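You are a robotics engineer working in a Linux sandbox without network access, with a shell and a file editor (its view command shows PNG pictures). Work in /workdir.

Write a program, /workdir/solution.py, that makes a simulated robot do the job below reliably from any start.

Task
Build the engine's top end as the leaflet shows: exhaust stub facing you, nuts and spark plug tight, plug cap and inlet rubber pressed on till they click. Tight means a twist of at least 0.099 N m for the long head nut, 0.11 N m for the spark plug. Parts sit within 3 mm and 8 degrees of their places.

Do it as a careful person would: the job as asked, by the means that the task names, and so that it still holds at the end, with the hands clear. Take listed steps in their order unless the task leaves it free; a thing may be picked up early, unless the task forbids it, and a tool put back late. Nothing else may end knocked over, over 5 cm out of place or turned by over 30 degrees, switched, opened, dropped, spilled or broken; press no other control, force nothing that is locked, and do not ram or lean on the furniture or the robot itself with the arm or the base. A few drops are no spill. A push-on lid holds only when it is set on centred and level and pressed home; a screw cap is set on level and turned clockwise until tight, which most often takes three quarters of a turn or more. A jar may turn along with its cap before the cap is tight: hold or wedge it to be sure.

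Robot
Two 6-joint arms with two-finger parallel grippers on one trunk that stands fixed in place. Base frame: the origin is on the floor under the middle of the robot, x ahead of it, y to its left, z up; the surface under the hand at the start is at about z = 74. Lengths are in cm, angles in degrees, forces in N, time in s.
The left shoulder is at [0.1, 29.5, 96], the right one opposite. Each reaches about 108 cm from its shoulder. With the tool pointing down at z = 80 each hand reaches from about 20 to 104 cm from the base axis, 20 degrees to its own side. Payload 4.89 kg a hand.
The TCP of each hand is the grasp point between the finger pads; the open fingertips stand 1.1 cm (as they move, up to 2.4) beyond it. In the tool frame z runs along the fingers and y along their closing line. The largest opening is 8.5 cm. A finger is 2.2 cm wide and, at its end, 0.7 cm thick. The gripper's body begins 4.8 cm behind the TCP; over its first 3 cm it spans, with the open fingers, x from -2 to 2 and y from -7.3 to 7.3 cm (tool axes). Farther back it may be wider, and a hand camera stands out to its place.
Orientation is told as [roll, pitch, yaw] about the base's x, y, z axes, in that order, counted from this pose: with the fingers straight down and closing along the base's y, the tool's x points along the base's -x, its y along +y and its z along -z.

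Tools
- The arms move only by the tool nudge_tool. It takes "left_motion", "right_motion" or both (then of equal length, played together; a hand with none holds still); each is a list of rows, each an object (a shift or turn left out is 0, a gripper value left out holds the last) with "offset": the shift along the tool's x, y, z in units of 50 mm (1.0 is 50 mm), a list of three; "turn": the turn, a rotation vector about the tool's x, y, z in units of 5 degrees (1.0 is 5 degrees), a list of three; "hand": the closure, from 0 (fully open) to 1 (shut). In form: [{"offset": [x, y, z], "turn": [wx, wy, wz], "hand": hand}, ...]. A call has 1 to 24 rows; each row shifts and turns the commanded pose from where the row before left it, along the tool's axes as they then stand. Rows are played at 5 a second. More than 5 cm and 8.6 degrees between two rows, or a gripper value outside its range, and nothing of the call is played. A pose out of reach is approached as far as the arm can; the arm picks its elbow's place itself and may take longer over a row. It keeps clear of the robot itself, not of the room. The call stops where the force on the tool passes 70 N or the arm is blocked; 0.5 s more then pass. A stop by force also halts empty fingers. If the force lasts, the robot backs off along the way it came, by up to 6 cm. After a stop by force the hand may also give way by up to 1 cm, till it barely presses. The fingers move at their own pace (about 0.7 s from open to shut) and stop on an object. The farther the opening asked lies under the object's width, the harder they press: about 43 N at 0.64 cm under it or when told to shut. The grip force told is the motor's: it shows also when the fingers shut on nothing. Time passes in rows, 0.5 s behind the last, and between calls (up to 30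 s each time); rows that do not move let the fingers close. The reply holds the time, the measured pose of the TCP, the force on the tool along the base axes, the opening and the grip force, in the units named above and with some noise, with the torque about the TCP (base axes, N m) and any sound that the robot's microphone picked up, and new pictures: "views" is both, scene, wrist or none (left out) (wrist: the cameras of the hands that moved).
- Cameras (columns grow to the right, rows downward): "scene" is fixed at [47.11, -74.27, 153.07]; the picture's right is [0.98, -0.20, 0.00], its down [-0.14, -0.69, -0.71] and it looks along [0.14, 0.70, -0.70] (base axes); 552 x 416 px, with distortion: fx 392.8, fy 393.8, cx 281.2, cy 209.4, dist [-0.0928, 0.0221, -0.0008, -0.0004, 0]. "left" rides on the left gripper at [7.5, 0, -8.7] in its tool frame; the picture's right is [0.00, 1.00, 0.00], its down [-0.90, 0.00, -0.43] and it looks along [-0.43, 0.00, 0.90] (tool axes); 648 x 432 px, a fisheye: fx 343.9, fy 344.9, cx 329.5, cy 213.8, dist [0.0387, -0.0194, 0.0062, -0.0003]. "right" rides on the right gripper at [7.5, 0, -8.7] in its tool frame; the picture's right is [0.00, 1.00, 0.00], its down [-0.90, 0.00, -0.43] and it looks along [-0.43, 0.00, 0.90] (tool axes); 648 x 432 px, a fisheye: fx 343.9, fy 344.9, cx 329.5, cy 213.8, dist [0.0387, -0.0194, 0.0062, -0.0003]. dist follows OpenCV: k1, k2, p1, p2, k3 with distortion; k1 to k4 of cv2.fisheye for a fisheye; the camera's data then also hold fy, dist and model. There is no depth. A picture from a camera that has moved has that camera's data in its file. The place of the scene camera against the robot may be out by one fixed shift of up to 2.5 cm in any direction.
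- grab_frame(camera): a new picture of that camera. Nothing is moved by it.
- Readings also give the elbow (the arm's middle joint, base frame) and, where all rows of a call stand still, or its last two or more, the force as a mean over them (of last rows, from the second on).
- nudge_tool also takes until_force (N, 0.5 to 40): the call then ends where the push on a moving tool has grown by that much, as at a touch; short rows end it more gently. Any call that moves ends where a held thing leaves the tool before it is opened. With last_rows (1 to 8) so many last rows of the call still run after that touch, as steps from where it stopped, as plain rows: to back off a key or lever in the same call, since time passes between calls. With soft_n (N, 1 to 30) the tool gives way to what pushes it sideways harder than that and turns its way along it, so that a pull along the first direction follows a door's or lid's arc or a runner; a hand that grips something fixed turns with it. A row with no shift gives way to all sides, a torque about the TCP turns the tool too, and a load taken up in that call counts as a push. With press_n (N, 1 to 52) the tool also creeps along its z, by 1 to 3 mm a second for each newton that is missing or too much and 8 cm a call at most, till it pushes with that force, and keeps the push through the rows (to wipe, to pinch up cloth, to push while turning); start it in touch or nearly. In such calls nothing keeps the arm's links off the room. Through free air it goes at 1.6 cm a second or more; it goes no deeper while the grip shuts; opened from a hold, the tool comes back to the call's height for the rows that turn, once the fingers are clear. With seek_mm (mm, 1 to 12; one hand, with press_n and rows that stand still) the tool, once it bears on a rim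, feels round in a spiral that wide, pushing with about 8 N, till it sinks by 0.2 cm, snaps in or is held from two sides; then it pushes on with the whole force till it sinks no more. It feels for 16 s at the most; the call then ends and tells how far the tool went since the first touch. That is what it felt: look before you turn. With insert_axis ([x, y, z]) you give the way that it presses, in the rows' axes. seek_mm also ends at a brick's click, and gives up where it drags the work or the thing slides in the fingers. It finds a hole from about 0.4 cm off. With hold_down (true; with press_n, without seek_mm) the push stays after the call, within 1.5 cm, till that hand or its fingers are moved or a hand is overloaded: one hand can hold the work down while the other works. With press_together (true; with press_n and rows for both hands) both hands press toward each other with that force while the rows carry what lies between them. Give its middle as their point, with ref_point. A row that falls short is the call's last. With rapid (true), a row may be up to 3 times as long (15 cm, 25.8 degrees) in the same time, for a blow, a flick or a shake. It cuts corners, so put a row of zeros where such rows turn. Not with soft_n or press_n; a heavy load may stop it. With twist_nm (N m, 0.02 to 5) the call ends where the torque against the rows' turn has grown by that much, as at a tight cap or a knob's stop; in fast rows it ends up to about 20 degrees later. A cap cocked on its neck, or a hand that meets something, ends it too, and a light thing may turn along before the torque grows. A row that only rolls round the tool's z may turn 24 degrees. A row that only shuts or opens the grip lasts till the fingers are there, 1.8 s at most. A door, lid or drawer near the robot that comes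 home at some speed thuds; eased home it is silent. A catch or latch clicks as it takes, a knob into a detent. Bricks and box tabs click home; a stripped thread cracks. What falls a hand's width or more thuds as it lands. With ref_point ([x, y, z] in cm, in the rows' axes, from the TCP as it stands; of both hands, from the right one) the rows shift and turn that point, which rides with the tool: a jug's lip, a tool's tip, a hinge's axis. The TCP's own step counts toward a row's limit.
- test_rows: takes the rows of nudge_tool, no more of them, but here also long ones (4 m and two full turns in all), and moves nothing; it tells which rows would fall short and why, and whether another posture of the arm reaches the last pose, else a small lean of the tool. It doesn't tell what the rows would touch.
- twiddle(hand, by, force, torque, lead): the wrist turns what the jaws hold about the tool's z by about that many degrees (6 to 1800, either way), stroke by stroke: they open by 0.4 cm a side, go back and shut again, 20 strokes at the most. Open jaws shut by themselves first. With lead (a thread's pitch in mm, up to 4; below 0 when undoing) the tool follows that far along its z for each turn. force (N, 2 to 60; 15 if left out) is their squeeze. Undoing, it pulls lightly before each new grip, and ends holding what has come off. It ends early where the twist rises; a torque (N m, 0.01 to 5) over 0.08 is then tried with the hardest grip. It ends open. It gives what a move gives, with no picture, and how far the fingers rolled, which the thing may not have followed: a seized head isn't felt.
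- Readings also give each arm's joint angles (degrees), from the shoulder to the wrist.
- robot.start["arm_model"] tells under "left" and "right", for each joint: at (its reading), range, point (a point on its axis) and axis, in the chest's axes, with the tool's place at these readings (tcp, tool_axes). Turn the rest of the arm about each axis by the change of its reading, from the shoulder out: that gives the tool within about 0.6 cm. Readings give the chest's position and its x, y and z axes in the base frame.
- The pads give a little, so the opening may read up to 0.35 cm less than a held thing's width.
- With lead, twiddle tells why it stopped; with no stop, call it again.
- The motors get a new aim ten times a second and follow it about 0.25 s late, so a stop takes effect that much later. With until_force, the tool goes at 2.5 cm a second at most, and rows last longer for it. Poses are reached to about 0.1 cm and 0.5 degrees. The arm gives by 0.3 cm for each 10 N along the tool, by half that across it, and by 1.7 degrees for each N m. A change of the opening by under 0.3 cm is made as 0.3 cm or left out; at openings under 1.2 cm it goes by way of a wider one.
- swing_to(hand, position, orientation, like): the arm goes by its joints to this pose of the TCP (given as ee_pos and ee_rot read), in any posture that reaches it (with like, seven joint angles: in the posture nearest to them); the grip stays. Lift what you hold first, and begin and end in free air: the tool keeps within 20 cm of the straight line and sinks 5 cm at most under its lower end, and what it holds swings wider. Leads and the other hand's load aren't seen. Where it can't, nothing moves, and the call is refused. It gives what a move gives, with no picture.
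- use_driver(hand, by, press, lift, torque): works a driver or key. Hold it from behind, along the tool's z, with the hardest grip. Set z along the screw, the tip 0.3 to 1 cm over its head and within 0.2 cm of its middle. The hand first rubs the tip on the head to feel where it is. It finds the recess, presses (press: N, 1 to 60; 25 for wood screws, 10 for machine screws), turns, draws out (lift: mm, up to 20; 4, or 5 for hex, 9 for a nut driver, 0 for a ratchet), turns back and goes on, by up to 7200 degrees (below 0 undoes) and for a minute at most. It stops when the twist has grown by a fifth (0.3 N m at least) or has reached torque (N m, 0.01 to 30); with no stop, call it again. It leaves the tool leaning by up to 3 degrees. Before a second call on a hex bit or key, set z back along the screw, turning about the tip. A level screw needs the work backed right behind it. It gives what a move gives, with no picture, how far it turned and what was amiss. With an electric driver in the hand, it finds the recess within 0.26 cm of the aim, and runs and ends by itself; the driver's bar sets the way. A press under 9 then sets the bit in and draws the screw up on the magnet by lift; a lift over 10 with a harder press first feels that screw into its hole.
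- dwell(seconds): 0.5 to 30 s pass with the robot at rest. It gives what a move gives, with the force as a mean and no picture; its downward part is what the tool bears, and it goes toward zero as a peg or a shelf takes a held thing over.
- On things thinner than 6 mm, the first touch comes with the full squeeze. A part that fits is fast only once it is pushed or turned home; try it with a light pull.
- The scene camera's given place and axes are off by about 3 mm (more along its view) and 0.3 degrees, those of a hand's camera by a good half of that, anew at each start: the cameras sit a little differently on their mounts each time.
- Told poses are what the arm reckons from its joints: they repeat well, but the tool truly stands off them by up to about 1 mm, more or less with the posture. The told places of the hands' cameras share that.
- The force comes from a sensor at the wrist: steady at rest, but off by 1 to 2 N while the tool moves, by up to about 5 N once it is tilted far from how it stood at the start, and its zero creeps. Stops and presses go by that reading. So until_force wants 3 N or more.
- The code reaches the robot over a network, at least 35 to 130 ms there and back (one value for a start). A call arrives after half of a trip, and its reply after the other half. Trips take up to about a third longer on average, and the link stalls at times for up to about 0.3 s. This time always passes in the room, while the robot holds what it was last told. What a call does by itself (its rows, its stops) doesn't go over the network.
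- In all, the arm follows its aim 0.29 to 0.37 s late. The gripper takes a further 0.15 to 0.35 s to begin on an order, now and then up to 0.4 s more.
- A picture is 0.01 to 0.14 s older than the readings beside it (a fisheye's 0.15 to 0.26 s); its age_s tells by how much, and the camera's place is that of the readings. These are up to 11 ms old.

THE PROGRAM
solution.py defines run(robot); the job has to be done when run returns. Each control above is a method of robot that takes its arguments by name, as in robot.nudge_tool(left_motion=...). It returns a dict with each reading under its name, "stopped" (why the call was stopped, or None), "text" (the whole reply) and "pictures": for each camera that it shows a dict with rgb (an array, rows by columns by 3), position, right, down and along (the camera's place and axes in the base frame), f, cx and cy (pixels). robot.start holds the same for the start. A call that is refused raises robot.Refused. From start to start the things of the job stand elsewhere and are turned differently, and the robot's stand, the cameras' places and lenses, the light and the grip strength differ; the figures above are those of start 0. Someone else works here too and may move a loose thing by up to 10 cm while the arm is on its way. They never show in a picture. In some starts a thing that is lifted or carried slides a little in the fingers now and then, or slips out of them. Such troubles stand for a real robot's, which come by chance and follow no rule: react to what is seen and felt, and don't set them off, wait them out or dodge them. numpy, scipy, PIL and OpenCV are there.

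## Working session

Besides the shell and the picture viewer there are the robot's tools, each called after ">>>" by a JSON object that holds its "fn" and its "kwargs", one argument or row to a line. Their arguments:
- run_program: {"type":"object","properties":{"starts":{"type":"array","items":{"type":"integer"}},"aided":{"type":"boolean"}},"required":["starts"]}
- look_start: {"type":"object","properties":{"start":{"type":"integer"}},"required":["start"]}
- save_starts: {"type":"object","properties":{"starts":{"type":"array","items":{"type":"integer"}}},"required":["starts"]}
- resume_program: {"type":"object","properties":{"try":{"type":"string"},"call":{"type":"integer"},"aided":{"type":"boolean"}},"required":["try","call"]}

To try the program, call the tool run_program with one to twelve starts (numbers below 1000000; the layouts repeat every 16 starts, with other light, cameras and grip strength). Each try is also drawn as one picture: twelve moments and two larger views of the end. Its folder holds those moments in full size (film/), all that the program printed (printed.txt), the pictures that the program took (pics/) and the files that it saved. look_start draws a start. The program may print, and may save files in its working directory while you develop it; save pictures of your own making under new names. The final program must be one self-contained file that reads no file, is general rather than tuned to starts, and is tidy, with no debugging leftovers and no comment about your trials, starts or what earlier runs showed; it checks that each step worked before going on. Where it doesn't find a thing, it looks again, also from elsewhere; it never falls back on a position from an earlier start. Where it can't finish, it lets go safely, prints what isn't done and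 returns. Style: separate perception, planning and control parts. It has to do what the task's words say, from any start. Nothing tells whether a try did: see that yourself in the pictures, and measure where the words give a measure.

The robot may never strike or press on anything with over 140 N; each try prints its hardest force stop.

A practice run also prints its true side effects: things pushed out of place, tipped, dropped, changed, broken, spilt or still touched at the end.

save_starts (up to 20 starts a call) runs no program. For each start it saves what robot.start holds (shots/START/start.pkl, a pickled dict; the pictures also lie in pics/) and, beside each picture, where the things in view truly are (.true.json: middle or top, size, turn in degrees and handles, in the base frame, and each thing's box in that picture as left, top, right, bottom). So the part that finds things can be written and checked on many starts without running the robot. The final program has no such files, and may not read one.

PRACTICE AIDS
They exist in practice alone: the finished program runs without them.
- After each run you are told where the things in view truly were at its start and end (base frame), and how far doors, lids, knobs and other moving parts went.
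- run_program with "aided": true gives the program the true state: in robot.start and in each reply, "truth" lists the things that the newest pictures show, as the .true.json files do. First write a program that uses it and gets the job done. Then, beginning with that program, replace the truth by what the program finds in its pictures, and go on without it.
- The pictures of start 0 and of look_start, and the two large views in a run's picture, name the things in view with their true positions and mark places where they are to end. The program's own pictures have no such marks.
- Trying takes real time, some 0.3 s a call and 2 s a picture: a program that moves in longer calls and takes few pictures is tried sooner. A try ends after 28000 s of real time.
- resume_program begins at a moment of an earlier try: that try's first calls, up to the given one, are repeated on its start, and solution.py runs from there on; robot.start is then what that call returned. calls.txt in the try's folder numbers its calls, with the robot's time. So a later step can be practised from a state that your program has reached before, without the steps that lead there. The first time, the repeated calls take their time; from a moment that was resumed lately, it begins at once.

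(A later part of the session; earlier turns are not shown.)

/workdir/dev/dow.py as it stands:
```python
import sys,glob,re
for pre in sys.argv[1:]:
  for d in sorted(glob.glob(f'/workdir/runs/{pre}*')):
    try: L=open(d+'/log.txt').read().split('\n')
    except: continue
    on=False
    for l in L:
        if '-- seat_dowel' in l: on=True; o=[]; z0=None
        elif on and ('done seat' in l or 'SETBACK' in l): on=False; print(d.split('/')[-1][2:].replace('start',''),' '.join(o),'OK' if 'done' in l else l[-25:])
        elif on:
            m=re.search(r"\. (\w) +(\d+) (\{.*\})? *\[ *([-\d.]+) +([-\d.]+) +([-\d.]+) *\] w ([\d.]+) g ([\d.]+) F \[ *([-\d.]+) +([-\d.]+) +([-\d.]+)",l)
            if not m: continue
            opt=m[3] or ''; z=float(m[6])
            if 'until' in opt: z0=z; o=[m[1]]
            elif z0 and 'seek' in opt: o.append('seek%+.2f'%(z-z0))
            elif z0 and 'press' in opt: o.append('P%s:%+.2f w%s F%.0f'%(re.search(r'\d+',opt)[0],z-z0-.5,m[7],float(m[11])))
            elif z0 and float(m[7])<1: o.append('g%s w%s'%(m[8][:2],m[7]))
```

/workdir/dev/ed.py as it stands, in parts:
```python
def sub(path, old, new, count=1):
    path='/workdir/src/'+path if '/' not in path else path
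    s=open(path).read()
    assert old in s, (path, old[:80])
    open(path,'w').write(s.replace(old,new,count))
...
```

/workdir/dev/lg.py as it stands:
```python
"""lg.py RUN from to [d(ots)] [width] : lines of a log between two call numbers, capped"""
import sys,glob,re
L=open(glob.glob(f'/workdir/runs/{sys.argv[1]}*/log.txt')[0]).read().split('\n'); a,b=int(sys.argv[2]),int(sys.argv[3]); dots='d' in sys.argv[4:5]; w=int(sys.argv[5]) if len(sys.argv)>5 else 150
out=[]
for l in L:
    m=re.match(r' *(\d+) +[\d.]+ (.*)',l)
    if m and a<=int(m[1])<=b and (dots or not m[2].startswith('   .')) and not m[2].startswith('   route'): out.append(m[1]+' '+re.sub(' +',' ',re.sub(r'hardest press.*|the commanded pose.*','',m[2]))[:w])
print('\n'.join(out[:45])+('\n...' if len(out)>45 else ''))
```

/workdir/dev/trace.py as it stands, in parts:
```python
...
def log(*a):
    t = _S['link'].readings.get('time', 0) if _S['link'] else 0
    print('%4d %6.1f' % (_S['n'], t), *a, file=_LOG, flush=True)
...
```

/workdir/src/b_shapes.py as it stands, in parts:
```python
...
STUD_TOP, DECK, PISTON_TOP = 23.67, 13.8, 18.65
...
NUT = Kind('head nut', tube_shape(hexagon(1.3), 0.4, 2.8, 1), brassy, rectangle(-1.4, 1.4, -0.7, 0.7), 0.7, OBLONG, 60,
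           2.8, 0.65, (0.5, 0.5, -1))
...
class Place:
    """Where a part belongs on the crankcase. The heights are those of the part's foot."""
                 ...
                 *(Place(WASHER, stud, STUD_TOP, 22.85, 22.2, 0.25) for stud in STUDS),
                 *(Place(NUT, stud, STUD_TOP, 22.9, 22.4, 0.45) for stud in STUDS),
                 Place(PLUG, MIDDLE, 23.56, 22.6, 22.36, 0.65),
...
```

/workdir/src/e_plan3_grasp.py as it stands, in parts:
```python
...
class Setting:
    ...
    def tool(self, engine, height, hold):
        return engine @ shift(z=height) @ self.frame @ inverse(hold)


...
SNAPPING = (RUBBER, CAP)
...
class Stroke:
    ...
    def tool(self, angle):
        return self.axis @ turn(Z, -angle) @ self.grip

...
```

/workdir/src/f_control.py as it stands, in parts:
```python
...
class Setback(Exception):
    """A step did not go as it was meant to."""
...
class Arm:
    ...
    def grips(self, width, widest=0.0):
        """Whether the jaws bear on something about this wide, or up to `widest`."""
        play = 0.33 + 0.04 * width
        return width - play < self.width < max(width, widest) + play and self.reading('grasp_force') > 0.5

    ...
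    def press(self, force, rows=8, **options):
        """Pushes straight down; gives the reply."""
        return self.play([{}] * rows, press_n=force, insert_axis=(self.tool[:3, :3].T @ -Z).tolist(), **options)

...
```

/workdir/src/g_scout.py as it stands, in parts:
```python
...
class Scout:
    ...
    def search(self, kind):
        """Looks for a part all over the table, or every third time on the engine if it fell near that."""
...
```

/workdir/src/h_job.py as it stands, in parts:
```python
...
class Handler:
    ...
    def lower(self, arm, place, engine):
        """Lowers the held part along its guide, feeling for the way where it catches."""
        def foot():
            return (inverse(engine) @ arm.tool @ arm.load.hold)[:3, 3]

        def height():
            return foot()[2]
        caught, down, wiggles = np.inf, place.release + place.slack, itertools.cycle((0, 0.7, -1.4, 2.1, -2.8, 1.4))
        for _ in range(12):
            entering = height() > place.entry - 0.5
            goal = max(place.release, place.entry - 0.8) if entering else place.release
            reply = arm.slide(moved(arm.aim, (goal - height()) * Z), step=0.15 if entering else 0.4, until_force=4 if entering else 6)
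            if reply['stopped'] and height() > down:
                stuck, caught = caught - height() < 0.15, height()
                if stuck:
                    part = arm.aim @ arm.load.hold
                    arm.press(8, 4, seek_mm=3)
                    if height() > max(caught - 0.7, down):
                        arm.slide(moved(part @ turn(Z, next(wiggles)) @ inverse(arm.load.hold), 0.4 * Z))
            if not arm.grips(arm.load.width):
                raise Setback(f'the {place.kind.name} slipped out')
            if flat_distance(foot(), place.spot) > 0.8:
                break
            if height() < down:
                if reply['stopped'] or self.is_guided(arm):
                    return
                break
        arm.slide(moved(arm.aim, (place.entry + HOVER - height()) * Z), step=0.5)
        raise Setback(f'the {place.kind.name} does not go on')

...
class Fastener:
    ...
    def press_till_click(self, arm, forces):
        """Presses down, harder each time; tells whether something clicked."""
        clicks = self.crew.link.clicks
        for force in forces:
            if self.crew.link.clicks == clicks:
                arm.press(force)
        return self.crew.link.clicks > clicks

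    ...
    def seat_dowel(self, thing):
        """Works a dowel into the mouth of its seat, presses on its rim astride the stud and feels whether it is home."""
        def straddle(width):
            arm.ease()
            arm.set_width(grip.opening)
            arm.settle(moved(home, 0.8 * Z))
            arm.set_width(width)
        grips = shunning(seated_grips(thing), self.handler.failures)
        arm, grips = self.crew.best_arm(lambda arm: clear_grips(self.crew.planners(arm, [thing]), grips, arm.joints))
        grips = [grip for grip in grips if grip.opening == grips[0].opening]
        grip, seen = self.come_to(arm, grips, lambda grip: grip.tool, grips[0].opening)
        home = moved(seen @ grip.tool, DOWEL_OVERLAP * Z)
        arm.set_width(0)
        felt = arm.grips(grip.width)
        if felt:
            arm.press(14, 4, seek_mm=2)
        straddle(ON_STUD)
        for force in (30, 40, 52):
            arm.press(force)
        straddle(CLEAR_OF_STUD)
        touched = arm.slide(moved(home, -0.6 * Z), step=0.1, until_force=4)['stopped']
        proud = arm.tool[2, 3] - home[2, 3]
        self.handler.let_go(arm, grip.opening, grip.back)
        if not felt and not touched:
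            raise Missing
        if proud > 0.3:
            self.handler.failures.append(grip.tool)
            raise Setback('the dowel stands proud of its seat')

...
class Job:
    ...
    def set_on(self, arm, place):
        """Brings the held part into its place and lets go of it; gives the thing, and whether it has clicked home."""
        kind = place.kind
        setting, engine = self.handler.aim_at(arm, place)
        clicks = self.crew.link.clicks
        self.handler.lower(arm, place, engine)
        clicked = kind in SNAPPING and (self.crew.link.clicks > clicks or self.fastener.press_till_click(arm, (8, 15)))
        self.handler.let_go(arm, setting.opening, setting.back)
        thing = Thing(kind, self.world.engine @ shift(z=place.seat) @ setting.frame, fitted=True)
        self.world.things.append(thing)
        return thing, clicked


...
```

```bash
cd /workdir && python3 - <<'E'
exec(open('dev/ed.py').read())
E
cat dev/ed.py; grep -n "70 N\|force on\|passe" runs/038_start34/log.txt runs/038_start41/log.txt | cut -c1-330; grep -n "SETBACK\|====" runs/038_start34/log.txt | cut -c1-120; sed -n 1,241p src/f_control.py
```

```text
def sub(path, old, new, count=1):
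    path='/workdir/src/'+path if '/' not in path else path
    s=open(path).read()
    assert old in s, (path, old[:80])
    open(path,'w').write(s.replace(old,new,count))
def between(path, start, end, new):
    path='/workdir/src/'+path if '/' not in path else path
    s=open(path).read(); a=s.index(start); b=s.index(end,a+1) if end else len(s)
    open(path,'w').write(s[:a]+new+s[b:])
runs/038_start34/log.txt:83: 112  240.5    . r 8 {'press_n': 52} [71.32  6.16 90.43] w 1.12 g 21.3 F [-3.4  0.6  3.4] Tz -0.07 stopped in row 8 (right hand): the force on the tool passed its limit at 89 N (the readings are from after the stop); the commanded pose is now the measured one
runs/038_start41/log.txt:119: 169  364.4    . r 8 {'press_n': 52} [77.55 -0.16 91.42] w 0.74 g 19.7 F [-4.5 -0.7  1.6] Tz -0.02 stopped in row 3 (right hand): the force on the tool passed its limit at 70 N (the readings are from after the stop); the commanded pose is now the measured one
24:  31   48.0 ==== inlet rubber (0.0, -9.82)
53:  69  151.0 ==== dowel (-2.9, 2.9)
89: 120  254.0 ==== dowel (2.9, -2.9)
117: 165  364.2 SETBACK the dowel is not where it seemed to be
155: 231  513.5 ==== green gasket (0.0, 0.0)
175: 261  572.6 ==== barrel (0.0, 0.0)
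198: 292  655.7 ==== copper gasket (0.0, 0.0)
218: 320  705.9 ==== head (0.0, 0.0)
238: 346  752.8 ==== washer (-2.9, 2.9)
257: 377  820.2 SETBACK the fingers missed the washer
270: 394  855.2 SETBACK the fingers missed the washer
283: 414  893.1 SETBACK the washer slipped out
297: 436  934.8 SETBACK the washer slipped out
311: 458  977.1 SETBACK the washer slipped out
327: 481 1021.6 SETBACK the right arm did not get through (stopped in row 7 (right hand): the held thing left the tool; 
348: 512 1084.3 SETBACK the fingers missed the washer
370: 546 1145.8 ==== washer (2.9, -2.9)
389: 578 1208.0 ==== washer (2.9, 2.9)
409: 606 1265.6 ==== washer (-2.9, -2.9)
429: 633 1320.5 ==== head nut (-2.9, 2.9)
496: 723 1509.4 ==== head nut (2.9, -2.9)
565: 820 1709.8 ==== head nut (2.9, 2.9)
653: 937 1935.6 ==== head nut (-2.9, -2.9)
739:1055 2168.0 ==== spark plug (0.0, 0.0)
798:1137 2349.4 ==== plug cap (0.0, 0.0)


# ======================================================================================
# Control: the link to the robot, one arm with its gripper and camera, and both arms
# ======================================================================================

class Setback(Exception):
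    """A step did not go as it was meant to."""


class Missing(Exception):
    """A part that was let go in its place is not there."""


class Link:
    """Calls the robot, keeps its newest readings and counts the clicks that it hears."""

    def __init__(self, robot):
        self.robot, self.readings, self.clicks = robot, dict(robot.start), 0

    def call(self, name, **arguments):
        try:
            reply = getattr(self.robot, name)(**arguments)
        except self.robot.Refused as refusal:
            raise Setback(f'{name} was refused: {refusal}') from None
        self.readings.update(reply)
        heard = ' '.join(line for line in reply['text'].splitlines() if line.startswith('heard'))
        self.clicks += 'snap' in heard or 'click' in heard
        return reply


@dataclass
class Load:
    kind: Kind
    grip: Grip            # how and where it was taken
    hold: np.ndarray      # its pose in the tool frame
    width: float
    support: float = 0.0  # the share of its edges that were last seen in that pose


class Arm:
    ROWS = 24

    def __init__(self, link, side):
        self.link, self.side = link, side
        start = link.readings
        chest = pose(start['chest position'], np.array(start['chest axes']).T)
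        self.kinematics = Kinematics(start['arm_model'][side], chest)
        shoulder = self.kinematics.points[0]
        self.parked = self.kinematics.solve(pose(shoulder * [1, 1.1, 1] + (38, 0, 16)) @ DOWN)[0]
        self.mount = CAMERA_MOUNT
        self.aim = self.tool
        self.load = None

    def reading(self, name):
        return np.array(self.link.readings[f'{self.side}_{name}'], float)

    @property
    def tool(self):
        spin = Rotation.from_euler('xyz', self.reading('ee_rot'), degrees=True).as_matrix()
        return pose(self.reading('ee_pos'), spin) @ DOWN

    @property
    def joints(self):
        return self.reading('joint angles')[self.kinematics.real]

    @property
    def width(self):
        return float(self.reading('width'))

    @property
    def force(self):
        return self.reading('contact_force')

    @property
    def leans(self):
        """Whether the last reply told that a link of the arm bore on something."""
        return 'leant on' in self.link.readings['text']

    def grips(self, width, widest=0.0):
        """Whether the jaws bear on something about this wide, or up to `widest`."""
        play = 0.33 + 0.04 * width
        return width - play < self.width < max(width, widest) + play and self.reading('grasp_force') > 0.5

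    @staticmethod
    def closure(width):
        return float(np.interp(width, [0, 0.83, 1.73, 2.52, 4.25, 6.44, 8.53], [1, 0.9, 0.8, 0.7, 0.5, 0.25, 0]))

    @staticmethod
    def row(start, end):
        step = inverse(start) @ end
        spin = Rotation.from_matrix(step[:3, :3]).as_rotvec(degrees=True)
        return {'offset': (step[:3, 3] / 5).round(8).tolist(), 'turn': (spin / 5).round(8).tolist()}

    def rows(self, tools):
        return [self.row(start, end) for start, end in zip([self.aim, *tools], tools)]

    def play(self, rows, **options):
        """Plays rows until they are through or the robot stops; gives the last reply."""
        reply = None
        for first in range(0, len(rows), self.ROWS):
            batch = rows[first:first + self.ROWS]
            reply = self.link.call('nudge_tool', **{f'{self.side}_motion': batch}, **options)
            for row in batch:
                spin = Rotation.from_rotvec(5 * np.array(row.get('turn', (0, 0, 0))), degrees=True).as_matrix()
                self.aim = self.aim @ pose(5 * np.array(row.get('offset', (0, 0, 0))), spin)
            if reply['stopped'] or 'press_n' in options:
                self.aim = self.tool
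                break
        return reply

    def trim(self):
        """Draws the reckoned aim toward the measured pose; for a tool that is at rest in free air."""
        distance, angle = gap(self.aim, self.tool)
        self.aim = blend(self.aim, self.tool, 1.0 if distance > 0.2 or angle > 0.5 else 0.35)

    @staticmethod
    def steps(start, target, step, spin=7.5):
        distance, angle = gap(start, target)
        count = max(1, math.ceil(distance / step), math.ceil(angle / spin))
        return [blend(start, target, (k + 1) / count) for k in range(count)]

    def slide(self, *targets, step=1.5, **options):
        """Goes straight from pose to pose; gives the reply."""
        tools = [self.aim]
        for target in targets:
            tools += self.steps(tools[-1], target, step)
        return self.play(self.rows(tools[1:]), **options)

    def settle(self, target, within=0.05, tries=3):
        """Comes down onto a pose, anew if the joints, which stick a little, leave the tool beside it."""
        self.slide(target)
        for _ in range(tries):
            self.trim()
            if flat_distance(self.tool[:3, 3], target[:3, 3]) < within and gap(self.tool, target)[0] < 0.12:
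                break
            self.slide(moved(target, 0.4 * Z), target)

    def follow(self, route, target, width=None):
        """Goes through the postures of a route and on to the pose `target`; jaws close first, or open last."""
        self.trim()
        tools = [self.aim]
        for start, end in zip(route, route[1:]):
            fine = self.kinematics.tools(np.linspace(start, end, 60))
            distance, angle = np.sum([gap(a, b) for a, b in zip(fine, fine[1:])], 0)
            count = math.ceil(max(distance / 3.6, angle / 6.5, np.abs(end - start)[:3].max() / 6)) + 1
            shares = np.cumsum(np.r_[0.5, np.ones(count - 1), 0.5]) / count
            for tool in self.kinematics.tools(start + shares[:, None] * (end - start)):
                tools += self.steps(tools[-1], tool, 4.8, 8.4)
        rows = self.rows(tools[1:] + self.steps(tools[-1], target, 4.8, 8.4))
        if width is not None and width < self.width:
            rows[0]['hand'] = self.closure(width)
        elif width is not None:
            rows.append({'hand': self.closure(width)})
        reply = self.play(rows)
        self.trim()
        if not reply['stopped'] and 0.4 < gap(self.tool, target)[0] < 2:
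            reply = self.slide(target)
        if reply['stopped'] or gap(self.tool, target)[0] > 1:
            raise Setback(f'the {self.side} arm did not get through ({reply["stopped"]})')

    def set_width(self, width):
        return self.play([{'hand': self.closure(width)}, {}])

    def press(self, force, rows=8, **options):
        """Pushes straight down; gives the reply."""
        return self.play([{}] * rows, press_n=force, insert_axis=(self.tool[:3, :3].T @ -Z).tolist(), **options)

    def ease(self):
        """Takes the push off a tool that bears on something."""
        for _ in range(4):
            if self.force[2] > 4:
                self.slide(moved(self.aim, 0.035 * self.force[2] * Z))
        self.aim = self.tool

    def wait(self, seconds=0.5):
        return self.link.call('dwell', seconds=seconds)

    def twist(self, point):
        """The torque on the tool about the upright through a point."""
        return float(self.reading('wrist_torque')[2] + np.cross((self.tool[:3, 3] - point) / 100, self.force)[2])

    def look(self):
        """A picture taken at rest."""
        self.wait()
        picture = self.link.call('grab_frame', camera=self.side)['pictures'][self.side]
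        axes = nearest_rotation(np.array([picture['right'], picture['down'], picture['along']]).T)
        tool = pose(self.reading('ee_pos'), axes @ CAMERA_MOUNT[:3, :3].T)
        return View(picture, tool @ self.mount, tool, self.width)


class Crew:
    """Moves the two arms among the things on the table: one at a time, while the other is parked."""

    def __init__(self, link, world):
        self.link, self.world = link, world
        self.arms = [Arm(link, side) for side in ('left', 'right')]

    def other(self, arm):
        return self.arms[arm is self.arms[0]]

    def nearest(self, point):
        return min(self.arms, key=lambda arm: flat_distance(arm.kinematics.points[0], point))

    def planner(self, arm, widths, things, floor=None, parking=False):
        other = self.other(arm)
        centres, radii = other.kinematics.body(other.joints if parking else other.parked, hand_spheres(FULL_OPENING)[-6:])
        placed = [(thing.kind.shape, thing.pose) for thing in things]
        return Planner(arm.kinematics, np.vstack([hand_spheres(width) for width in widths]),
                       Obstacles(floor or self.world.table, placed, centres[0], radii + 2))

    def planners(self, arm, without=()):
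        """Gives planners for some openings among the large things, or among the small ones."""
        things = [thing for thing in self.world.things if thing not in without]
        return lambda widths, small: self.planner(arm, widths, [thing for thing in things if thing.small == small],
                                                  self.world.table - 10 * small)

    def travel(self, arm, tools, width=None, floor=None, parking=False):
        """Goes to the first of these tool poses to which there is a free way, and gives its index."""
        if not parking:
            self.park(self.other(arm))
        planner = self.planner(arm, [min(arm.width, width or arm.width)], self.world.things, floor, parking)
        if arm.load:
            planner.hand = np.vstack([planner.hand, load_spheres(arm.load.kind, arm.load.hold)])
        for index, tool in enumerate(itertools.islice(tools, 6)):
            route = planner.route(arm.joints, arm.kinematics.solve(tool)[0])
            if route:
                arm.follow(route, tool, width)
                return index
        raise Setback(f'the {arm.side} arm has no free way')

    def best_arm(self, plan):
        """The arm for which `plan` gives the cheapest options, and those options."""
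        plans = [(options[0].cost, arm.side, arm, options) for arm in self.arms for options in [plan(arm)] if options]
        if not plans:
            raise Setback('neither hand gets to the part')
        return min(plans)[2:]

    def park(self, arm):
        if np.abs(arm.joints - arm.parked).max() > 3:
            self.travel(arm, arm.kinematics.tools(arm.parked), parking=True)
```

```bash
cd /workdir && python3 dev/lg.py 038_start34 98 120 d 200; python3 dev/lg.py 038_start41 155 178 d 200; python3 dev/dow.py 038 | cut -c1-200
```

```text
98 engine v22 d[0.06 0. ] at [74.44 2.95]
103  . r 7 {'until_force': 5} [71.45 5.95 90.92] w 2.57 g 0.1 F [-0.6 1.1 -1.2] Tz -0.02 
104  . r 2 [71.45 5.95 90.92] w 1.16 g 38.0 F [-0.3 1.2 -0.7] Tz -0.03 
105  . r 4 {'press_n': 14, 'seek_mm': 2} [71.49 6.01 90.72] w 1.12 g 37.6 F [0. 1.9 0.7] Tz -0.03 the right tool went since the first touch: [0.03, 0.07, -0.17] | stopped in row 4 (right hand): it sank an
106  . r 2 [71.49 6.01 90.71] w 2.52 g 0.1 F [-0.4 1.6 -0.3] Tz -0.04 
109  . r 2 [71.45 6.01 92.19] w 0.77 g 19.0 F [ 0.1 1.5 -0.6] Tz 0.0 
110  . r 8 {'press_n': 30} [71.42 6.02 92.18] w 0.77 g 18.7 F [-4.2 -3. 30.3] Tz -0.06 
111  . r 8 {'press_n': 40} [71.37 6.06 91.38] w 0.88 g 20.9 F [-6.8 -3.7 39.2] Tz -0.06 
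112  . r 8 {'press_n': 52} [71.32 6.16 90.43] w 1.12 g 21.3 F [-3.4 0.6 3.4] Tz -0.07 stopped in row 8 (right hand): the force on the tool passed its limit at 89 N (the readings are from after the stop); 
113  . r 2 [71.32 6.16 90.43] w 2.57 g 0.1 F [-0.2 1.7 -0.3] Tz -0.07 
117  . r 2 [71.5 5.96 92.18] w 0.92 g 0.2 F [ 0. 1.4 -0.6] Tz -0.07 
118  . r 14 {'until_force': 4} [71.43 6.07 91.42] w 1.0 g 3.2 F [-1. 1.8 -0.4] Tz -0.05 stopped in row 12 (right hand): TOUCH
119  . r 2 [71.43 6.06 91.41] w 2.6 g 0.0 F [-0.5 1.3 -0.7] Tz -0.04 
120 done seat_dowel None
120 ==== dowel (2.9, -2.9)
120 plan right cost 0.81 lean 30 open 2.5 direct True
155 -- seat_dowel
156  . r 7 [78.44 -1.71 96.37] w 2.54 g 0.1 F [-0.6 0.9 -0.6] Tz -0.03 
158 engine v28 d[-0. 0.01] at [74.52 2.97]
160  . r 7 {'until_force': 5} [77.53 -0.08 90.92] w 2.54 g 0.1 F [-0.4 1.2 -0.5] Tz -0.01 
161  . r 2 [77.53 -0.07 90.93] w 1.17 g 33.0 F [-0.2 1.3 -0.6] Tz -0.03 
162  . r 4 {'press_n': 14, 'seek_mm': 2} [77.51 -0.16 90.52] w 1.13 g 32.8 F [-0.4 0.3 0.7] Tz -0.01 the right tool went since the first touch: [-0.02, -0.09, -0.4] | stopped in row 4 (right hand): it san
163  . r 2 [77.51 -0.15 90.52] w 2.54 g 0.1 F [-0.5 1. -0.6] Tz -0.03 
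166  . r 2 [77.52 -0.07 92.22] w 0.74 g 19.3 F [-0.1 0.8 -0.5] Tz -0.04 
167  . r 8 {'press_n': 30} [77.5 -0.08 92.22] w 0.74 g 19.2 F [-6. -0.3 31.4] Tz -0.02 
168  . r 8 {'press_n': 40} [77.5 -0.11 91.8 ] w 0.74 g 19.4 F [-6.9 -1. 36.5] Tz -0.01 
169  . r 8 {'press_n': 52} [77.55 -0.16 91.42] w 0.74 g 19.7 F [-4.5 -0.7 1.6] Tz -0.02 stopped in row 3 (right hand): the force on the tool passed its limit at 70 N (the readings are from after the stop)
170  . r 2 [77.55 -0.16 91.42] w 2.54 g 0.1 F [-0.1 1.4 -0.6] Tz 0.01 
174  . r 2 [77.5 -0.09 92.24] w 0.9 g 0.1 F [-0.2 1.2 -0.5] Tz 0.01 
175  . r 14 {'until_force': 4} [77.53 -0.14 91.4 ] w 0.97 g 2.2 F [ 0.2 1.4 -0.8] Tz 0.0 stopped in row 12 (right hand): TOUCH
176  . r 2 [77.53 -0.14 91.4 ] w 2.57 g 0.2 F [-0.2 1.3 -0.6] Tz 0.0 
177 done seat_dowel None
177 ==== green gasket (0.0, 0.0)
177 plan left cost 1.10 lean 0 open 3.6 direct True
8_33 r OK
8_33 r OK
8_34 r OK
8_34 r OK
8_36 r OK
8_36 r OK
8_37 r OK
8_37 r OK
8_40 r OK
8_40 r OK
8_41 r OK
8_41 r OK
8_44 r OK
8_44 r OK
8_45 r OK
8_45 r OK
8_48 r OK
8_48 r OK
8_50 r OK
8_50 r OK
8_51 r OK
8_51 r OK
8_54 r OK
8_54 r OK
```

```bash
cd /workdir && python3 dev/lg.py 038_start34 346 440 d 170; python3 dev/lg.py 038_start34 420 546 n 170
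```

```text
346 ==== washer (-2.9, 2.9)
346 plan right cost 1.09 lean 0 open 3.0 direct True
348  . r 15 [ 69.5 -44.56 84.25] w 8.52 g 0.1 F [0. 0.7 0.6] Tz 0.03 
351  . r 19 [ 69.69 -43.07 84.77] w 8.52 g 0.1 F [-0.1 -0.5 0.2] Tz 0.01 
353 detect washer v[60, 61]: [ 58.28 -51.15 74.07] c0.50 s0.97 z1.00
354  . r 15 [ 69.26 -35.43 89.53] w 8.52 g 0.0 F [-0.1 0.4 -0.2] Tz 0.01 
358  . r 5 [ 71.85 -47.13 89.07] w 8.52 g 0.0 F [-0.5 -0.8 0. ] Tz -0.02 
360 detect washer v[62, 63]: [ 58.27 -51.15 74.07] c0.45 s0.92 z1.00; [ 85.01 -27.45 75.8 ] c0.04 s0.36 z1.00; [ 71.88 -59.13 75.8 ] c0.04 s0.17 z1.00
361  . r 14 [ 63.21 -52.69 81.72] w 8.52 g 0.1 F [ 0. -0.5 1. ] Tz 0.0 
364  . r 10 [ 60.47 -47.83 82.42] w 8.52 g 0.0 F [-0.6 0.5 -0.5] Tz 0.04 
366 detect washer v[64, 65]: [ 58.24 -51.2 74.09] c0.55 s0.97 z1.00
366 plan right cost 2.39 lean 26 open 3.0 direct True
366 -- pick [ 58.24 -51.2 74.09] z1.00 shallow
367  . r 11 [ 58.46 -50.93 82.52] w 2.99 g 0.0 F [-0.8 0.4 -0.1] Tz 0.06 
369 again v66 s0.95/0.97 d[-0. -0.02 -0. ]
371  . r 7 {'until_force': 5} [ 58.53 -50.99 76.76] w 2.99 g 0.0 F [-0.8 0. 1. ] Tz 0.04 
372  . r 10 {'until_force': 3} [ 58.53 -50.98 76.59] w 2.99 g 0.0 F [-0.3 0.3 0.9] Tz 0.06 stopped in row 9 (right hand): TOUCH
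374  . r 2 [ 58.59 -50.9 76.66] w 1.48 g 0.0 F [-0.1 -0.3 2. ] Tz 0.0 stopped in row 2 (right hand): the held thing left the tool; 
376  . r 2 [ 58.59 -50.9 76.66] w 2.99 g 0.2 F [-0.5 -0.3 0.5] Tz 0.01 
377 SETBACK the fingers missed the washer
377 plan right cost 2.40 lean 26 open 3.0 direct True
378  . r 8 [ 60.98 -47.74 82.18] w 8.52 g 0.0 F [-1.2 0.8 0.2] Tz 0.09 
381  . r 15 [ 60.42 -50.44 82.97] w 8.52 g 0.1 F [-0.4 0. 0.4] Tz 0.02 
383 detect washer v[67, 68]: [ 58.13 -51.3 74.09] c0.41 s0.97 z1.00
383 plan right cost 2.42 lean 26 open 3.0 direct True
383 -- pick [ 58.13 -51.3 74.09] z1.00 shallow
384  . r 9 [ 58.13 -51.01 82.56] w 3.04 g 0.1 F [-1. 0.1 -0.3] Tz 0.06 
386 again v69 s0.89/0.97 d[-0.01 -0.03 -0. ]
388  . r 7 {'until_force': 5} [ 58.24 -51.02 76.73] w 3.04 g 0.1 F [-0.8 0.5 0.4] Tz 0.06 
389  . r 10 {'until_force': 3} [ 58.22 -51. 76.57] w 3.04 g 0.1 F [-0.7 0.2 0.8] Tz 0.07 stopped in row 8 (right hand): TOUCH
391  . r 2 [ 58.3 -50.91 76.81] w 1.39 g 0.0 F [-1.1 0.7 2.5] Tz 0.03 stopped in row 2 (right hand): the held thing left the tool; 
393  . r 2 [ 58.31 -50.9 76.82] w 2.99 g 0.1 F [-0.6 0.6 -0.3] Tz 0.04 
394 SETBACK the fingers missed the washer
394 plan right cost 2.42 lean 26 open 3.0 direct True
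395  . r 8 [ 58.73 -46.96 82.18] w 8.52 g 0.0 F [-0.3 1.3 -0.3] Tz 0.01 
398  . r 15 [ 59.64 -49.57 83. ] w 8.52 g 0.0 F [0.2 1.5 0.2] Tz 0.04 
400 detect washer v[70, 71]: [ 58.34 -51.58 74.06] c0.57 s0.97 z1.00
400 plan right cost 2.38 lean 26 open 3.0 direct True
400 -- pick [ 58.34 -51.58 74.06] z1.00 shallow
401  . r 9 [ 58.23 -51.23 82.56] w 2.99 g 0.0 F [-0.3 1.2 -0.7] Tz 0.0 
403 again v72 s0.95/0.97 d[-0.01 -0. -0. ]
405  . r 7 {'until_force': 5} [ 58.25 -51.24 76.81] w 2.99 g 0.0 F [-0.5 1.3 -0.5] Tz 0.02 
406  . r 10 {'until_force': 3} [ 58.27 -51.21 76.59] w 2.99 g 0.1 F [-0.7 0.9 0.1] Tz 0.04 stopped in row 6 (right hand): TOUCH
408  . r 2 [ 58.26 -51.16 76.63] w 1.56 g 3.1 F [0. 2.4 9.7] Tz 0.02 
411  . r 2 [ 58.2 -51.18 77.13] w 0.0 g 30.1 F [-0.6 1. -0.9] Tz 0.01 
...
422 detect washer v[74, 75]: [ 58.3 -51.76 74.06] c0.50 s0.97 z1.00
422 plan right cost 2.37 lean 26 open 3.0 direct True
422 -- pick [ 58.3 -51.76 74.06] z1.00 shallow
425 again v76 s0.95/0.97 d[-0. -0.01 -0. ]
436 SETBACK the washer slipped out
438 plan right cost 2.44 lean 26 open 3.0 direct True
444 detect washer v[78, 79]: [ 58.37 -51.9 74.07] c0.44 s0.97 z1.00; [ 75.66 -40.19 75.8 ] c0.05 s0.28 z1.00
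444 plan right cost 2.40 lean 26 open 3.0 direct True
444 -- pick [ 58.37 -51.9 74.07] z1.00 shallow
447 again v80 s0.93/0.97 d[-0.01 -0.01 -0. ]
458 SETBACK the washer slipped out
460 plan right cost 2.45 lean 26 open 3.0 direct True
466 detect washer v[82, 83]: [ 58.4 -52.04 74.07] c0.46 s0.97 z1.00
466 plan right cost 2.41 lean 26 open 3.0 direct True
466 -- pick [ 58.4 -52.04 74.07] z1.00 shallow
469 again v84 s0.91/0.97 d[ 0.01 -0. -0. ]
480 held v85 s0.78 n69 d[0.12 0.02 0. ] a0.1
481 SETBACK the right arm did not get through (stopped in row 7 (right hand): the held thing left the tool; 
483 plan right cost 2.43 lean 26 open 3.0 direct True
489 detect washer v[86, 87]: [ 64.11 -47.28 74.09] c0.66 s0.95 z1.00; [ 48.53 -36.3 75.8 ] c0.04 s0.49 z1.00; [ 73.97 -29.75 75. ] c0.06 s0.27 z1.00
495 detect washer v[88, 89]: [ 64.1 -47.27 74.08] c0.62 s0.90 z1.00; [ 83.06 -25.83 75.8 ] c0.04 s0.37 z1.00
501 detect washer v[90, 91]: [ 64.1 -47.28 74.08] c0.73 s0.97 z1.00
501 plan right cost 2.39 lean 26 open 3.0 direct True
501 -- pick [ 64.1 -47.28 74.08] z1.00 shallow
504 again v92 s0.95/0.97 d[-0.02 -0.02 -0. ]
512 SETBACK the fingers missed the washer
512 plan right cost 2.37 lean 26 open 3.0 direct True
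518 detect washer v[93, 94]: [ 64.09 -47.35 74.09] c0.68 s0.97 z1.00
518 plan right cost 2.40 lean 26 open 3.0 direct True
518 -- pick [ 64.09 -47.35 74.09] z1.00 shallow
521 again v95 s0.95/0.97 d[-0.03 -0. -0. ]
533 held v96 s0.72 n70 d[0.04 0. 0. ] a0.1
537 held v97 s0.70 n69 d[-0.03 0. 0. ] a0.0
537 engine v97 d[-0.08 0.01] at [74.46 2.94]
540 aimed lean 26 err [ 0. -0.01 -0.01]
544 lowered [ 0.03 0.06 22.92]
546 ==== washer (2.9, -2.9)
546 plan right cost 0.98 lean 14 open 3.0 direct True
```

```bash
cd /workdir && grep -h -o "{'press_n': [0-9]*[^}]*}.*passed its limit at [0-9]* N\|passed its limit at [0-9]* N" runs/0[2-3]*/log.txt | sed -E "s/(\{'press_n': [0-9]+).*limit at/\1/" | sort | uniq -c | sort -k1,1nr | head -40; grep -l "" runs/0[2-3]*/log.txt | wc -l; python3 - <<'E'
import glob,re,numpy as np
rows=[]
for f in sorted(glob.glob('/workdir/runs/038_*/log.txt')):
    L=open(f).read().split('\n'); o=[]
    for i,l in enumerate(L):
        if '-- seat_dowel' in l:
            s=[]
            for m in L[i:i+25]:
                if 'done seat' in m or 'SETBACK' in m: break
                a=re.search(r"\{'(press_n|until_force)': (\d+)\}? *\[ *\S+ +\S+ +(\S+?) *\] w (\S+)",m)
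                if a and a[2]!='5': s.append(f"{a[2]}:{a[3]}/{a[4]}")
            print(f[18:29],' '.join(s))
E
```

```text
      2 passed its limit at 101 N
      2 passed its limit at 70 N
      2 {'press_n': 52 70 N
      1 {'press_n': 40 70 N
      1 {'press_n': 52 89 N
55
start33/log 30:92.23/0.76 40:91.36/0.76 52:91.35/0.8 4:91.37/0.95
start33/log 30:92.23/0.76 40:91.33/0.76 52:91.32/0.76 4:91.38/1.03
start34/log 30:92.18/0.77 40:91.38/0.88 52:90.43/1.12 4:91.42/1.0
start34/log 30:92.2/0.77 40:91.4/0.8 52:91.39/0.8 4:91.42/0.95
start36/log 30:92.18/0.75 40:91.32/1.12 52:91.31/1.12 4:91.32/1.09
start36/log 30:92.23/0.75 40:91.39/0.81 52:91.38/0.81 4:91.45/0.96
start37/log 30:92.29/0.76 40:92.27/0.76 52:91.32/0.92 4:91.41/0.92
start37/log 30:91.97/0.76 40:91./0.84 52:90.31/1.12 4:91.27/1.08
start40/log 30:92.22/0.75 40:91.91/0.75 52:91.44/0.75 4:91.5/0.96
start40/log 30:92.25/0.75 40:91.72/0.75 52:91.46/0.84 4:91.52/0.93
start41/log 30:92.19/0.74 40:92.16/0.74 52:91.39/0.82 4:91.33/1.13
start41/log 30:92.22/0.74 40:91.8/0.74 52:91.42/0.74 4:91.4/0.97
start44/log 30:92.24/0.76 40:91.4/0.85 52:91.38/0.87 4:91.41/0.92
start44/log 30:91.55/0.76 40:91.42/0.76 52:91.34/0.85 4:91.41/0.99
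start45/log 30:92.29/0.75 40:92.28/0.75 52:92.28/0.75 4:91.28/1.05
start45/log 30:92.06/0.75 40:91.91/0.75 52:90.58/0.88 4:91.21/1.12
start48/log 30:92.21/0.76 40:91.42/0.8 52:91.41/0.8 4:91.47/0.88
start48/log 30:92.23/0.76 40:91.34/0.76 52:91.26/0.8 4:91.43/0.88
start50/log 30:92.28/0.75 40:91.46/0.81 52:91.44/0.81 4:91.49/0.88
start50/log 30:92.29/0.75 40:91.36/0.75 52:91.34/0.81 4:91.48/0.92
start51/log 30:92.21/0.76 40:91.38/0.84 52:91.37/0.8 4:91.44/0.96
start51/log 30:92.22/0.76 40:91.41/0.8 52:91.39/0.8 4:91.48/0.92
start54/log 30:92.22/0.76 40:91.37/0.8 52:91.32/0.92 4:91.44/1.0
start54/log 30:92.21/0.76 40:91.35/0.8 52:91.34/0.8 4:91.46/0.92
```

```bash
cd /workdir && python3 dev/lg.py 038_start45 120 146 d 200; grep -n "101 N" runs/0[2-3]*/log.txt | cut -c1-260; grep -n "ON_STUD\|CLEAR_OF_STUD\|DOWEL_OVERLAP" src/*.py | cut -c1-220; python3 dev/lg.py 038_start45 205 262 n 140
```

```text
120  . r 7 {'until_force': 5} [81.39 6. 90.96] w 2.52 g 0.0 F [-0.1 -0.3 1.3] Tz 0.02 
121  . r 2 [81.39 6. 90.96] w 1.2 g 43.9 F [-0.6 -0.2 1.2] Tz 0.01 
122  . r 4 {'press_n': 14, 'seek_mm': 2} [81.39 6.02 90.53] w 1.2 g 43.8 F [ 0. -4.5 8.5] Tz 0.01 the right tool went since the first touch: [0.0, 0.0, -0.32]
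125  . r 2 [81.33 6.15 90.54] w 2.55 g 0.0 F [ 0.8 0.3 -0.5] Tz -0.02 
130  . r 2 [81.35 6.06 92.29] w 0.75 g 37.8 F [-1. -0.6 0.8] Tz 0.09 
131  . r 8 {'press_n': 30} [81.33 6.06 92.29] w 0.75 g 37.6 F [-5.8 -3.4 29.7] Tz 0.02 
132  . r 8 {'press_n': 40} [81.32 6.06 92.28] w 0.75 g 37.4 F [-6.8 -4.5 39.2] Tz 0.04 
133  . r 8 {'press_n': 52} [81.31 6.06 92.28] w 0.75 g 37.4 F [-8.4 -5.8 51.6] Tz 0.03 
138  . r 2 [81.42 6.02 92.16] w 2.52 g 0.1 F [-0.5 -0.6 0.2] Tz 0.04 
143  . r 2 [81.39 5.97 92.19] w 1.05 g 0.1 F [-0.5 0.2 0.4] Tz 0.01 
144  . r 14 {'until_force': 4} [81.4 6.01 91.28] w 1.05 g 0.5 F [0.3 1. 1.6] Tz -0.02 stopped in row 14 (right hand): TOUCH
145  . r 2 [81.4 6.01 91.29] w 2.52 g 0.0 F [-0.1 0.3 1.1] Tz 0.0 
146 done seat_dowel None
146 ==== dowel (2.9, -2.9)
146 plan right cost 0.83 lean 30 open 2.5 direct True
runs/021_start34/log.txt:586: 822 1970.5    . l 19  [ 73.78   8.32 100.26] w 8.52 g 0.9 F [ 1.7  1.5 -0.5] Tz 0.01 stopped in row 12 (left hand): the force on the tool passed its limit at 101 N (the readings are from after the stop); the commanded pose is now 
runs/021_start34/log.txt:587: 822 1970.5 SETBACK the left arm did not get through (stopped in row 12 (left hand): the force on the tool passed its limit at 101 N (the readings are from after the stop); the commanded pose is now the measured one)
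src/e_plan3_grasp.py:324:DOWEL_OVERLAP = 0.5                 # how far the fingertips reach down a seated dowel
src/e_plan3_grasp.py:325:ON_STUD, CLEAR_OF_STUD = 0.5, 0.95  # openings at which they bear on its rim
src/e_plan3_grasp.py:330:    width, top = HANDLES[DOWEL].width, thing.pose @ shift(z=DOWEL.height - DOWEL_OVERLAP)
src/h_job.py:224:        home = moved(seen @ grip.tool, DOWEL_OVERLAP * Z)
src/h_job.py:229:        straddle(ON_STUD)
src/h_job.py:232:        straddle(CLEAR_OF_STUD)
205 done seat_dowel None
205 ==== green gasket (0.0, 0.0)
205 plan left cost 1.54 lean 0 open 3.6 direct True
212 detect green gasket v[33, 34]: [94.89 20.15 75.79] c0.61 s0.95 z1.00
212 plan left cost 1.31 lean 0 open 3.6 direct True
212 -- pick [94.89 20.15 75.79] z1.00
215 again v35 s0.90/0.95 d[ 0.01 0.01 -0. ]
222 held v36 s0.84 n207 d[-0.01 -0. 0. ] a0.4
225 held v37 s0.81 n206 d[0. 0. 0.] a0.1
225 engine v37 d[ 0.06 -0.06] at [84.44 3.05]
228 aimed lean 0 err [ 0.04 -0.03 -0.06]
232 lowered [ 0.01 -0.03 19.1 ]
234 ==== barrel (0.0, 0.0)
234 plan left cost 0.66 lean 10 open 4.2 direct True
240 detect barrel v[38, 39]: [67.5 11.32 77.48] c0.60 s0.89 z1.00
240 plan left cost 0.63 lean 10 open 4.2 direct True
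240 -- pick [67.5 11.32 77.48] z1.00
243 again v40 s0.90/0.89 d[-0.03 0.01 -0. ]
250 held v41 s0.84 n306 d[-0.01 -0. 0.01] a0.1
254 held v42 s0.84 n306 d[-0.01 -0.01 0. ] a0.1
254 engine v42 d[0.04 0. ] at [84.46 3.05]
255 aimed lean 10 err [ 0. -0.02 -0.04]
259 lowered [-0.02 -0.06 14.1 ]
261 ==== copper gasket (0.0, 0.0)
261 plan left cost 1.35 lean 0 open 3.3 direct True
```

```bash
cd /workdir && python3 - <<'E'
exec(open('dev/ed.py').read())
sub('b_shapes.py',"Place(NUT, stud, STUD_TOP, 22.9, 22.4, 0.45)","Place(NUT, stud, STUD_TOP, 22.9, 22.4, 0.55)")
sub('h_job.py',"""            if not arm.grips(arm.load.width):
                raise Setback(f'the {place.kind.name} slipped out')
            if flat_distance""","""            if not arm.grips(arm.load.width):
                if min(caught, height()) < place.entry - 0.2:
                    return
                raise Setback(f'the {place.kind.name} slipped out')
            if flat_distance""")
sub('h_job.py','''"""Lowers the held part along its guide, feeling for the way where it catches."""''','''"""Lowers the held part along its guide, feeling for the way where it catches; once on the guide, it may leave the fingers."""''')
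sub('h_job.py',"""        for force in (30, 40, 52):
            arm.press(force)
""","""        for force in (30, 40, 52):
            if arm.tool[2, 3] > home[2, 3] + 0.05:
                arm.press(force)
""")
sub('h_job.py',"""        clicked = kind in SNAPPING and (self.crew.link.clicks > clicks or self.fastener.press_till_click(arm, (8, 15)))
""","""        forces = (8, 15) if arm.grips(arm.load.width) else ()
        clicked = kind in SNAPPING and (self.crew.link.clicks > clicks or self.fastener.press_till_click(arm, forces))
""")
E
grep -n "SETBACK\|====" runs/038_start44/log.txt | cut -c1-120 | head -12; python3 dev/lg.py 038_start44 60 260 n 230 | grep -v "plan "
```

```text
24:  30   45.5 ==== inlet rubber (0.0, -9.82)
53:  67  141.3 ==== dowel (-2.9, 2.9)
89: 122  259.6 ==== dowel (2.9, -2.9)
110: 156  347.6 SETBACK the fingers missed the dowel
118: 169  377.8 SETBACK the dowel is not where it seemed to be
132: 197  458.4 SETBACK the dowel is not where it seemed to be
146: 225  541.1 SETBACK the dowel is not where it seemed to be
154: 240  583.5 SETBACK the dowel is not where it seemed to be
216: 351  844.3 ==== green gasket (0.0, 0.0)
236: 383  906.3 ==== barrel (0.0, 0.0)
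260: 415  980.1 ==== copper gasket (0.0, 0.0)
280: 444 1030.7 ==== head (0.0, 0.0)
60 engine v16 d[-0.03 -0. ] at [74.51 2.96]
67 done press_on_top None
67 ==== dowel (-2.9, 2.9)
73 detect dowel v[17, 18]: [ 66.66 -32.31 75.69] c0.49 s0.86 z1.00
73 -- pick [ 66.66 -32.31 75.69] z1.00
76 again v19 s0.88/0.86 d[-0.01 -0. 0. ]
83 held v20 s0.93 n64 d[ 0. -0.01 0. ] a0.2
87 held v21 s0.78 n64 d[-0.01 0.02 0. ] a0.1
87 engine v21 d[0.03 0.02] at [74.51 2.97]
88 aimed lean 24 err [ 0.03 -0.01 0.08]
92 lowered [-0.06 -0.01 14.59]
94 -- seat_dowel
97 engine v22 d[ 0. -0.01] at [74.52 2.97]
122 done seat_dowel None
122 ==== dowel (2.9, -2.9)
129 detect dowel v[23, 24]: [ 72.57 -43.48 74.59] c0.45 s0.74 z-0.00; [ 88.25 -28.05 74.8 ] c0.21 s0.46 z1.00
135 detect dowel v[25, 26]: [ 72.18 -43.7 74.59] c0.31 s0.57 z0.00; [ 87.56 -28.84 74.59] c0.14 s0.24 z-0.00
141 detect dowel v[27, 28]: [ 77.22 -53.13 74.59] c0.09 s0.54 z-0.00
147 detect dowel v[29, 30]: [ 72.01 -44.07 74.58] c0.13 s0.76 z-0.00
147 -- pick [ 72.01 -44.07 74.58] z-0.00
150 again v31 s0.74/0.76 d[ 0.06 -0.74 -0. ]
156 SETBACK the fingers missed the dowel
162 detect dowel v[32, 33]: 
169 detect dowel v[34, 35]: [ 63.44 -32.51 75.48] c0.14 s0.50 z-0.00
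169 SETBACK the dowel is not where it seemed to be
177 detect dowel v[36, 37]: [ 58.51 -11.43 74.59] c0.08 s0.80 z0.00; [48.86 16.79 74.59] c0.06 s0.40 z0.00
183 detect dowel v[38, 39]: [68.66 10.19 74.59] c0.15 s0.80 z0.00; [53.2 5.25 74.59] c0.07 s0.55 z-0.00
190 detect dowel v[40, 41]: [82.4 17.71 75.49] c0.11 s0.49 z-0.00
197 detect dowel v[42, 43]: [82.32 18.86 75.48] c0.10 s0.43 z0.00
197 SETBACK the dowel is not where it seemed to be
204 detect dowel v[44, 45]: [ 68.38 -16.72 75.5 ] c0.09 s0.56 z0.00
211 detect dowel v[46, 47]: [60.24 -6.56 74.6 ] c0.16 s0.82 z0.00; [ 68.38 -16.65 75.49] c0.10 s0.57 z-0.00
218 detect dowel v[48, 49]: [ 48.94 -15.38 74.59] c0.35 s0.51 z-0.00; [49.55 -7.57 74.59] c0.22 s0.71 z-0.00
225 detect dowel v[50, 51]: [72.78 -0.77 75.58] c0.19 s0.30 z1.00; [53.26 4.2 74.59] c0.12 s0.34 z-0.00
225 SETBACK the dowel is not where it seemed to be
234 detect dowel v[52, 53]: [85.3 39.67 75.49] c0.40 s0.57 z0.00; [87.71 39.23 75.48] c0.13 s0.43 z-0.00; [90.99 47.71 74.6 ] c0.09 s0.26 z0.00
240 detect dowel v[54, 55]: [86.18 40.48 75.47] c0.10 s0.52 z-0.00; [83.03 40.23 75.48] c0.06 s0.49 z-0.00; [91.63 47.96 74.59] c0.07 s0.31 z-0.00
...
```

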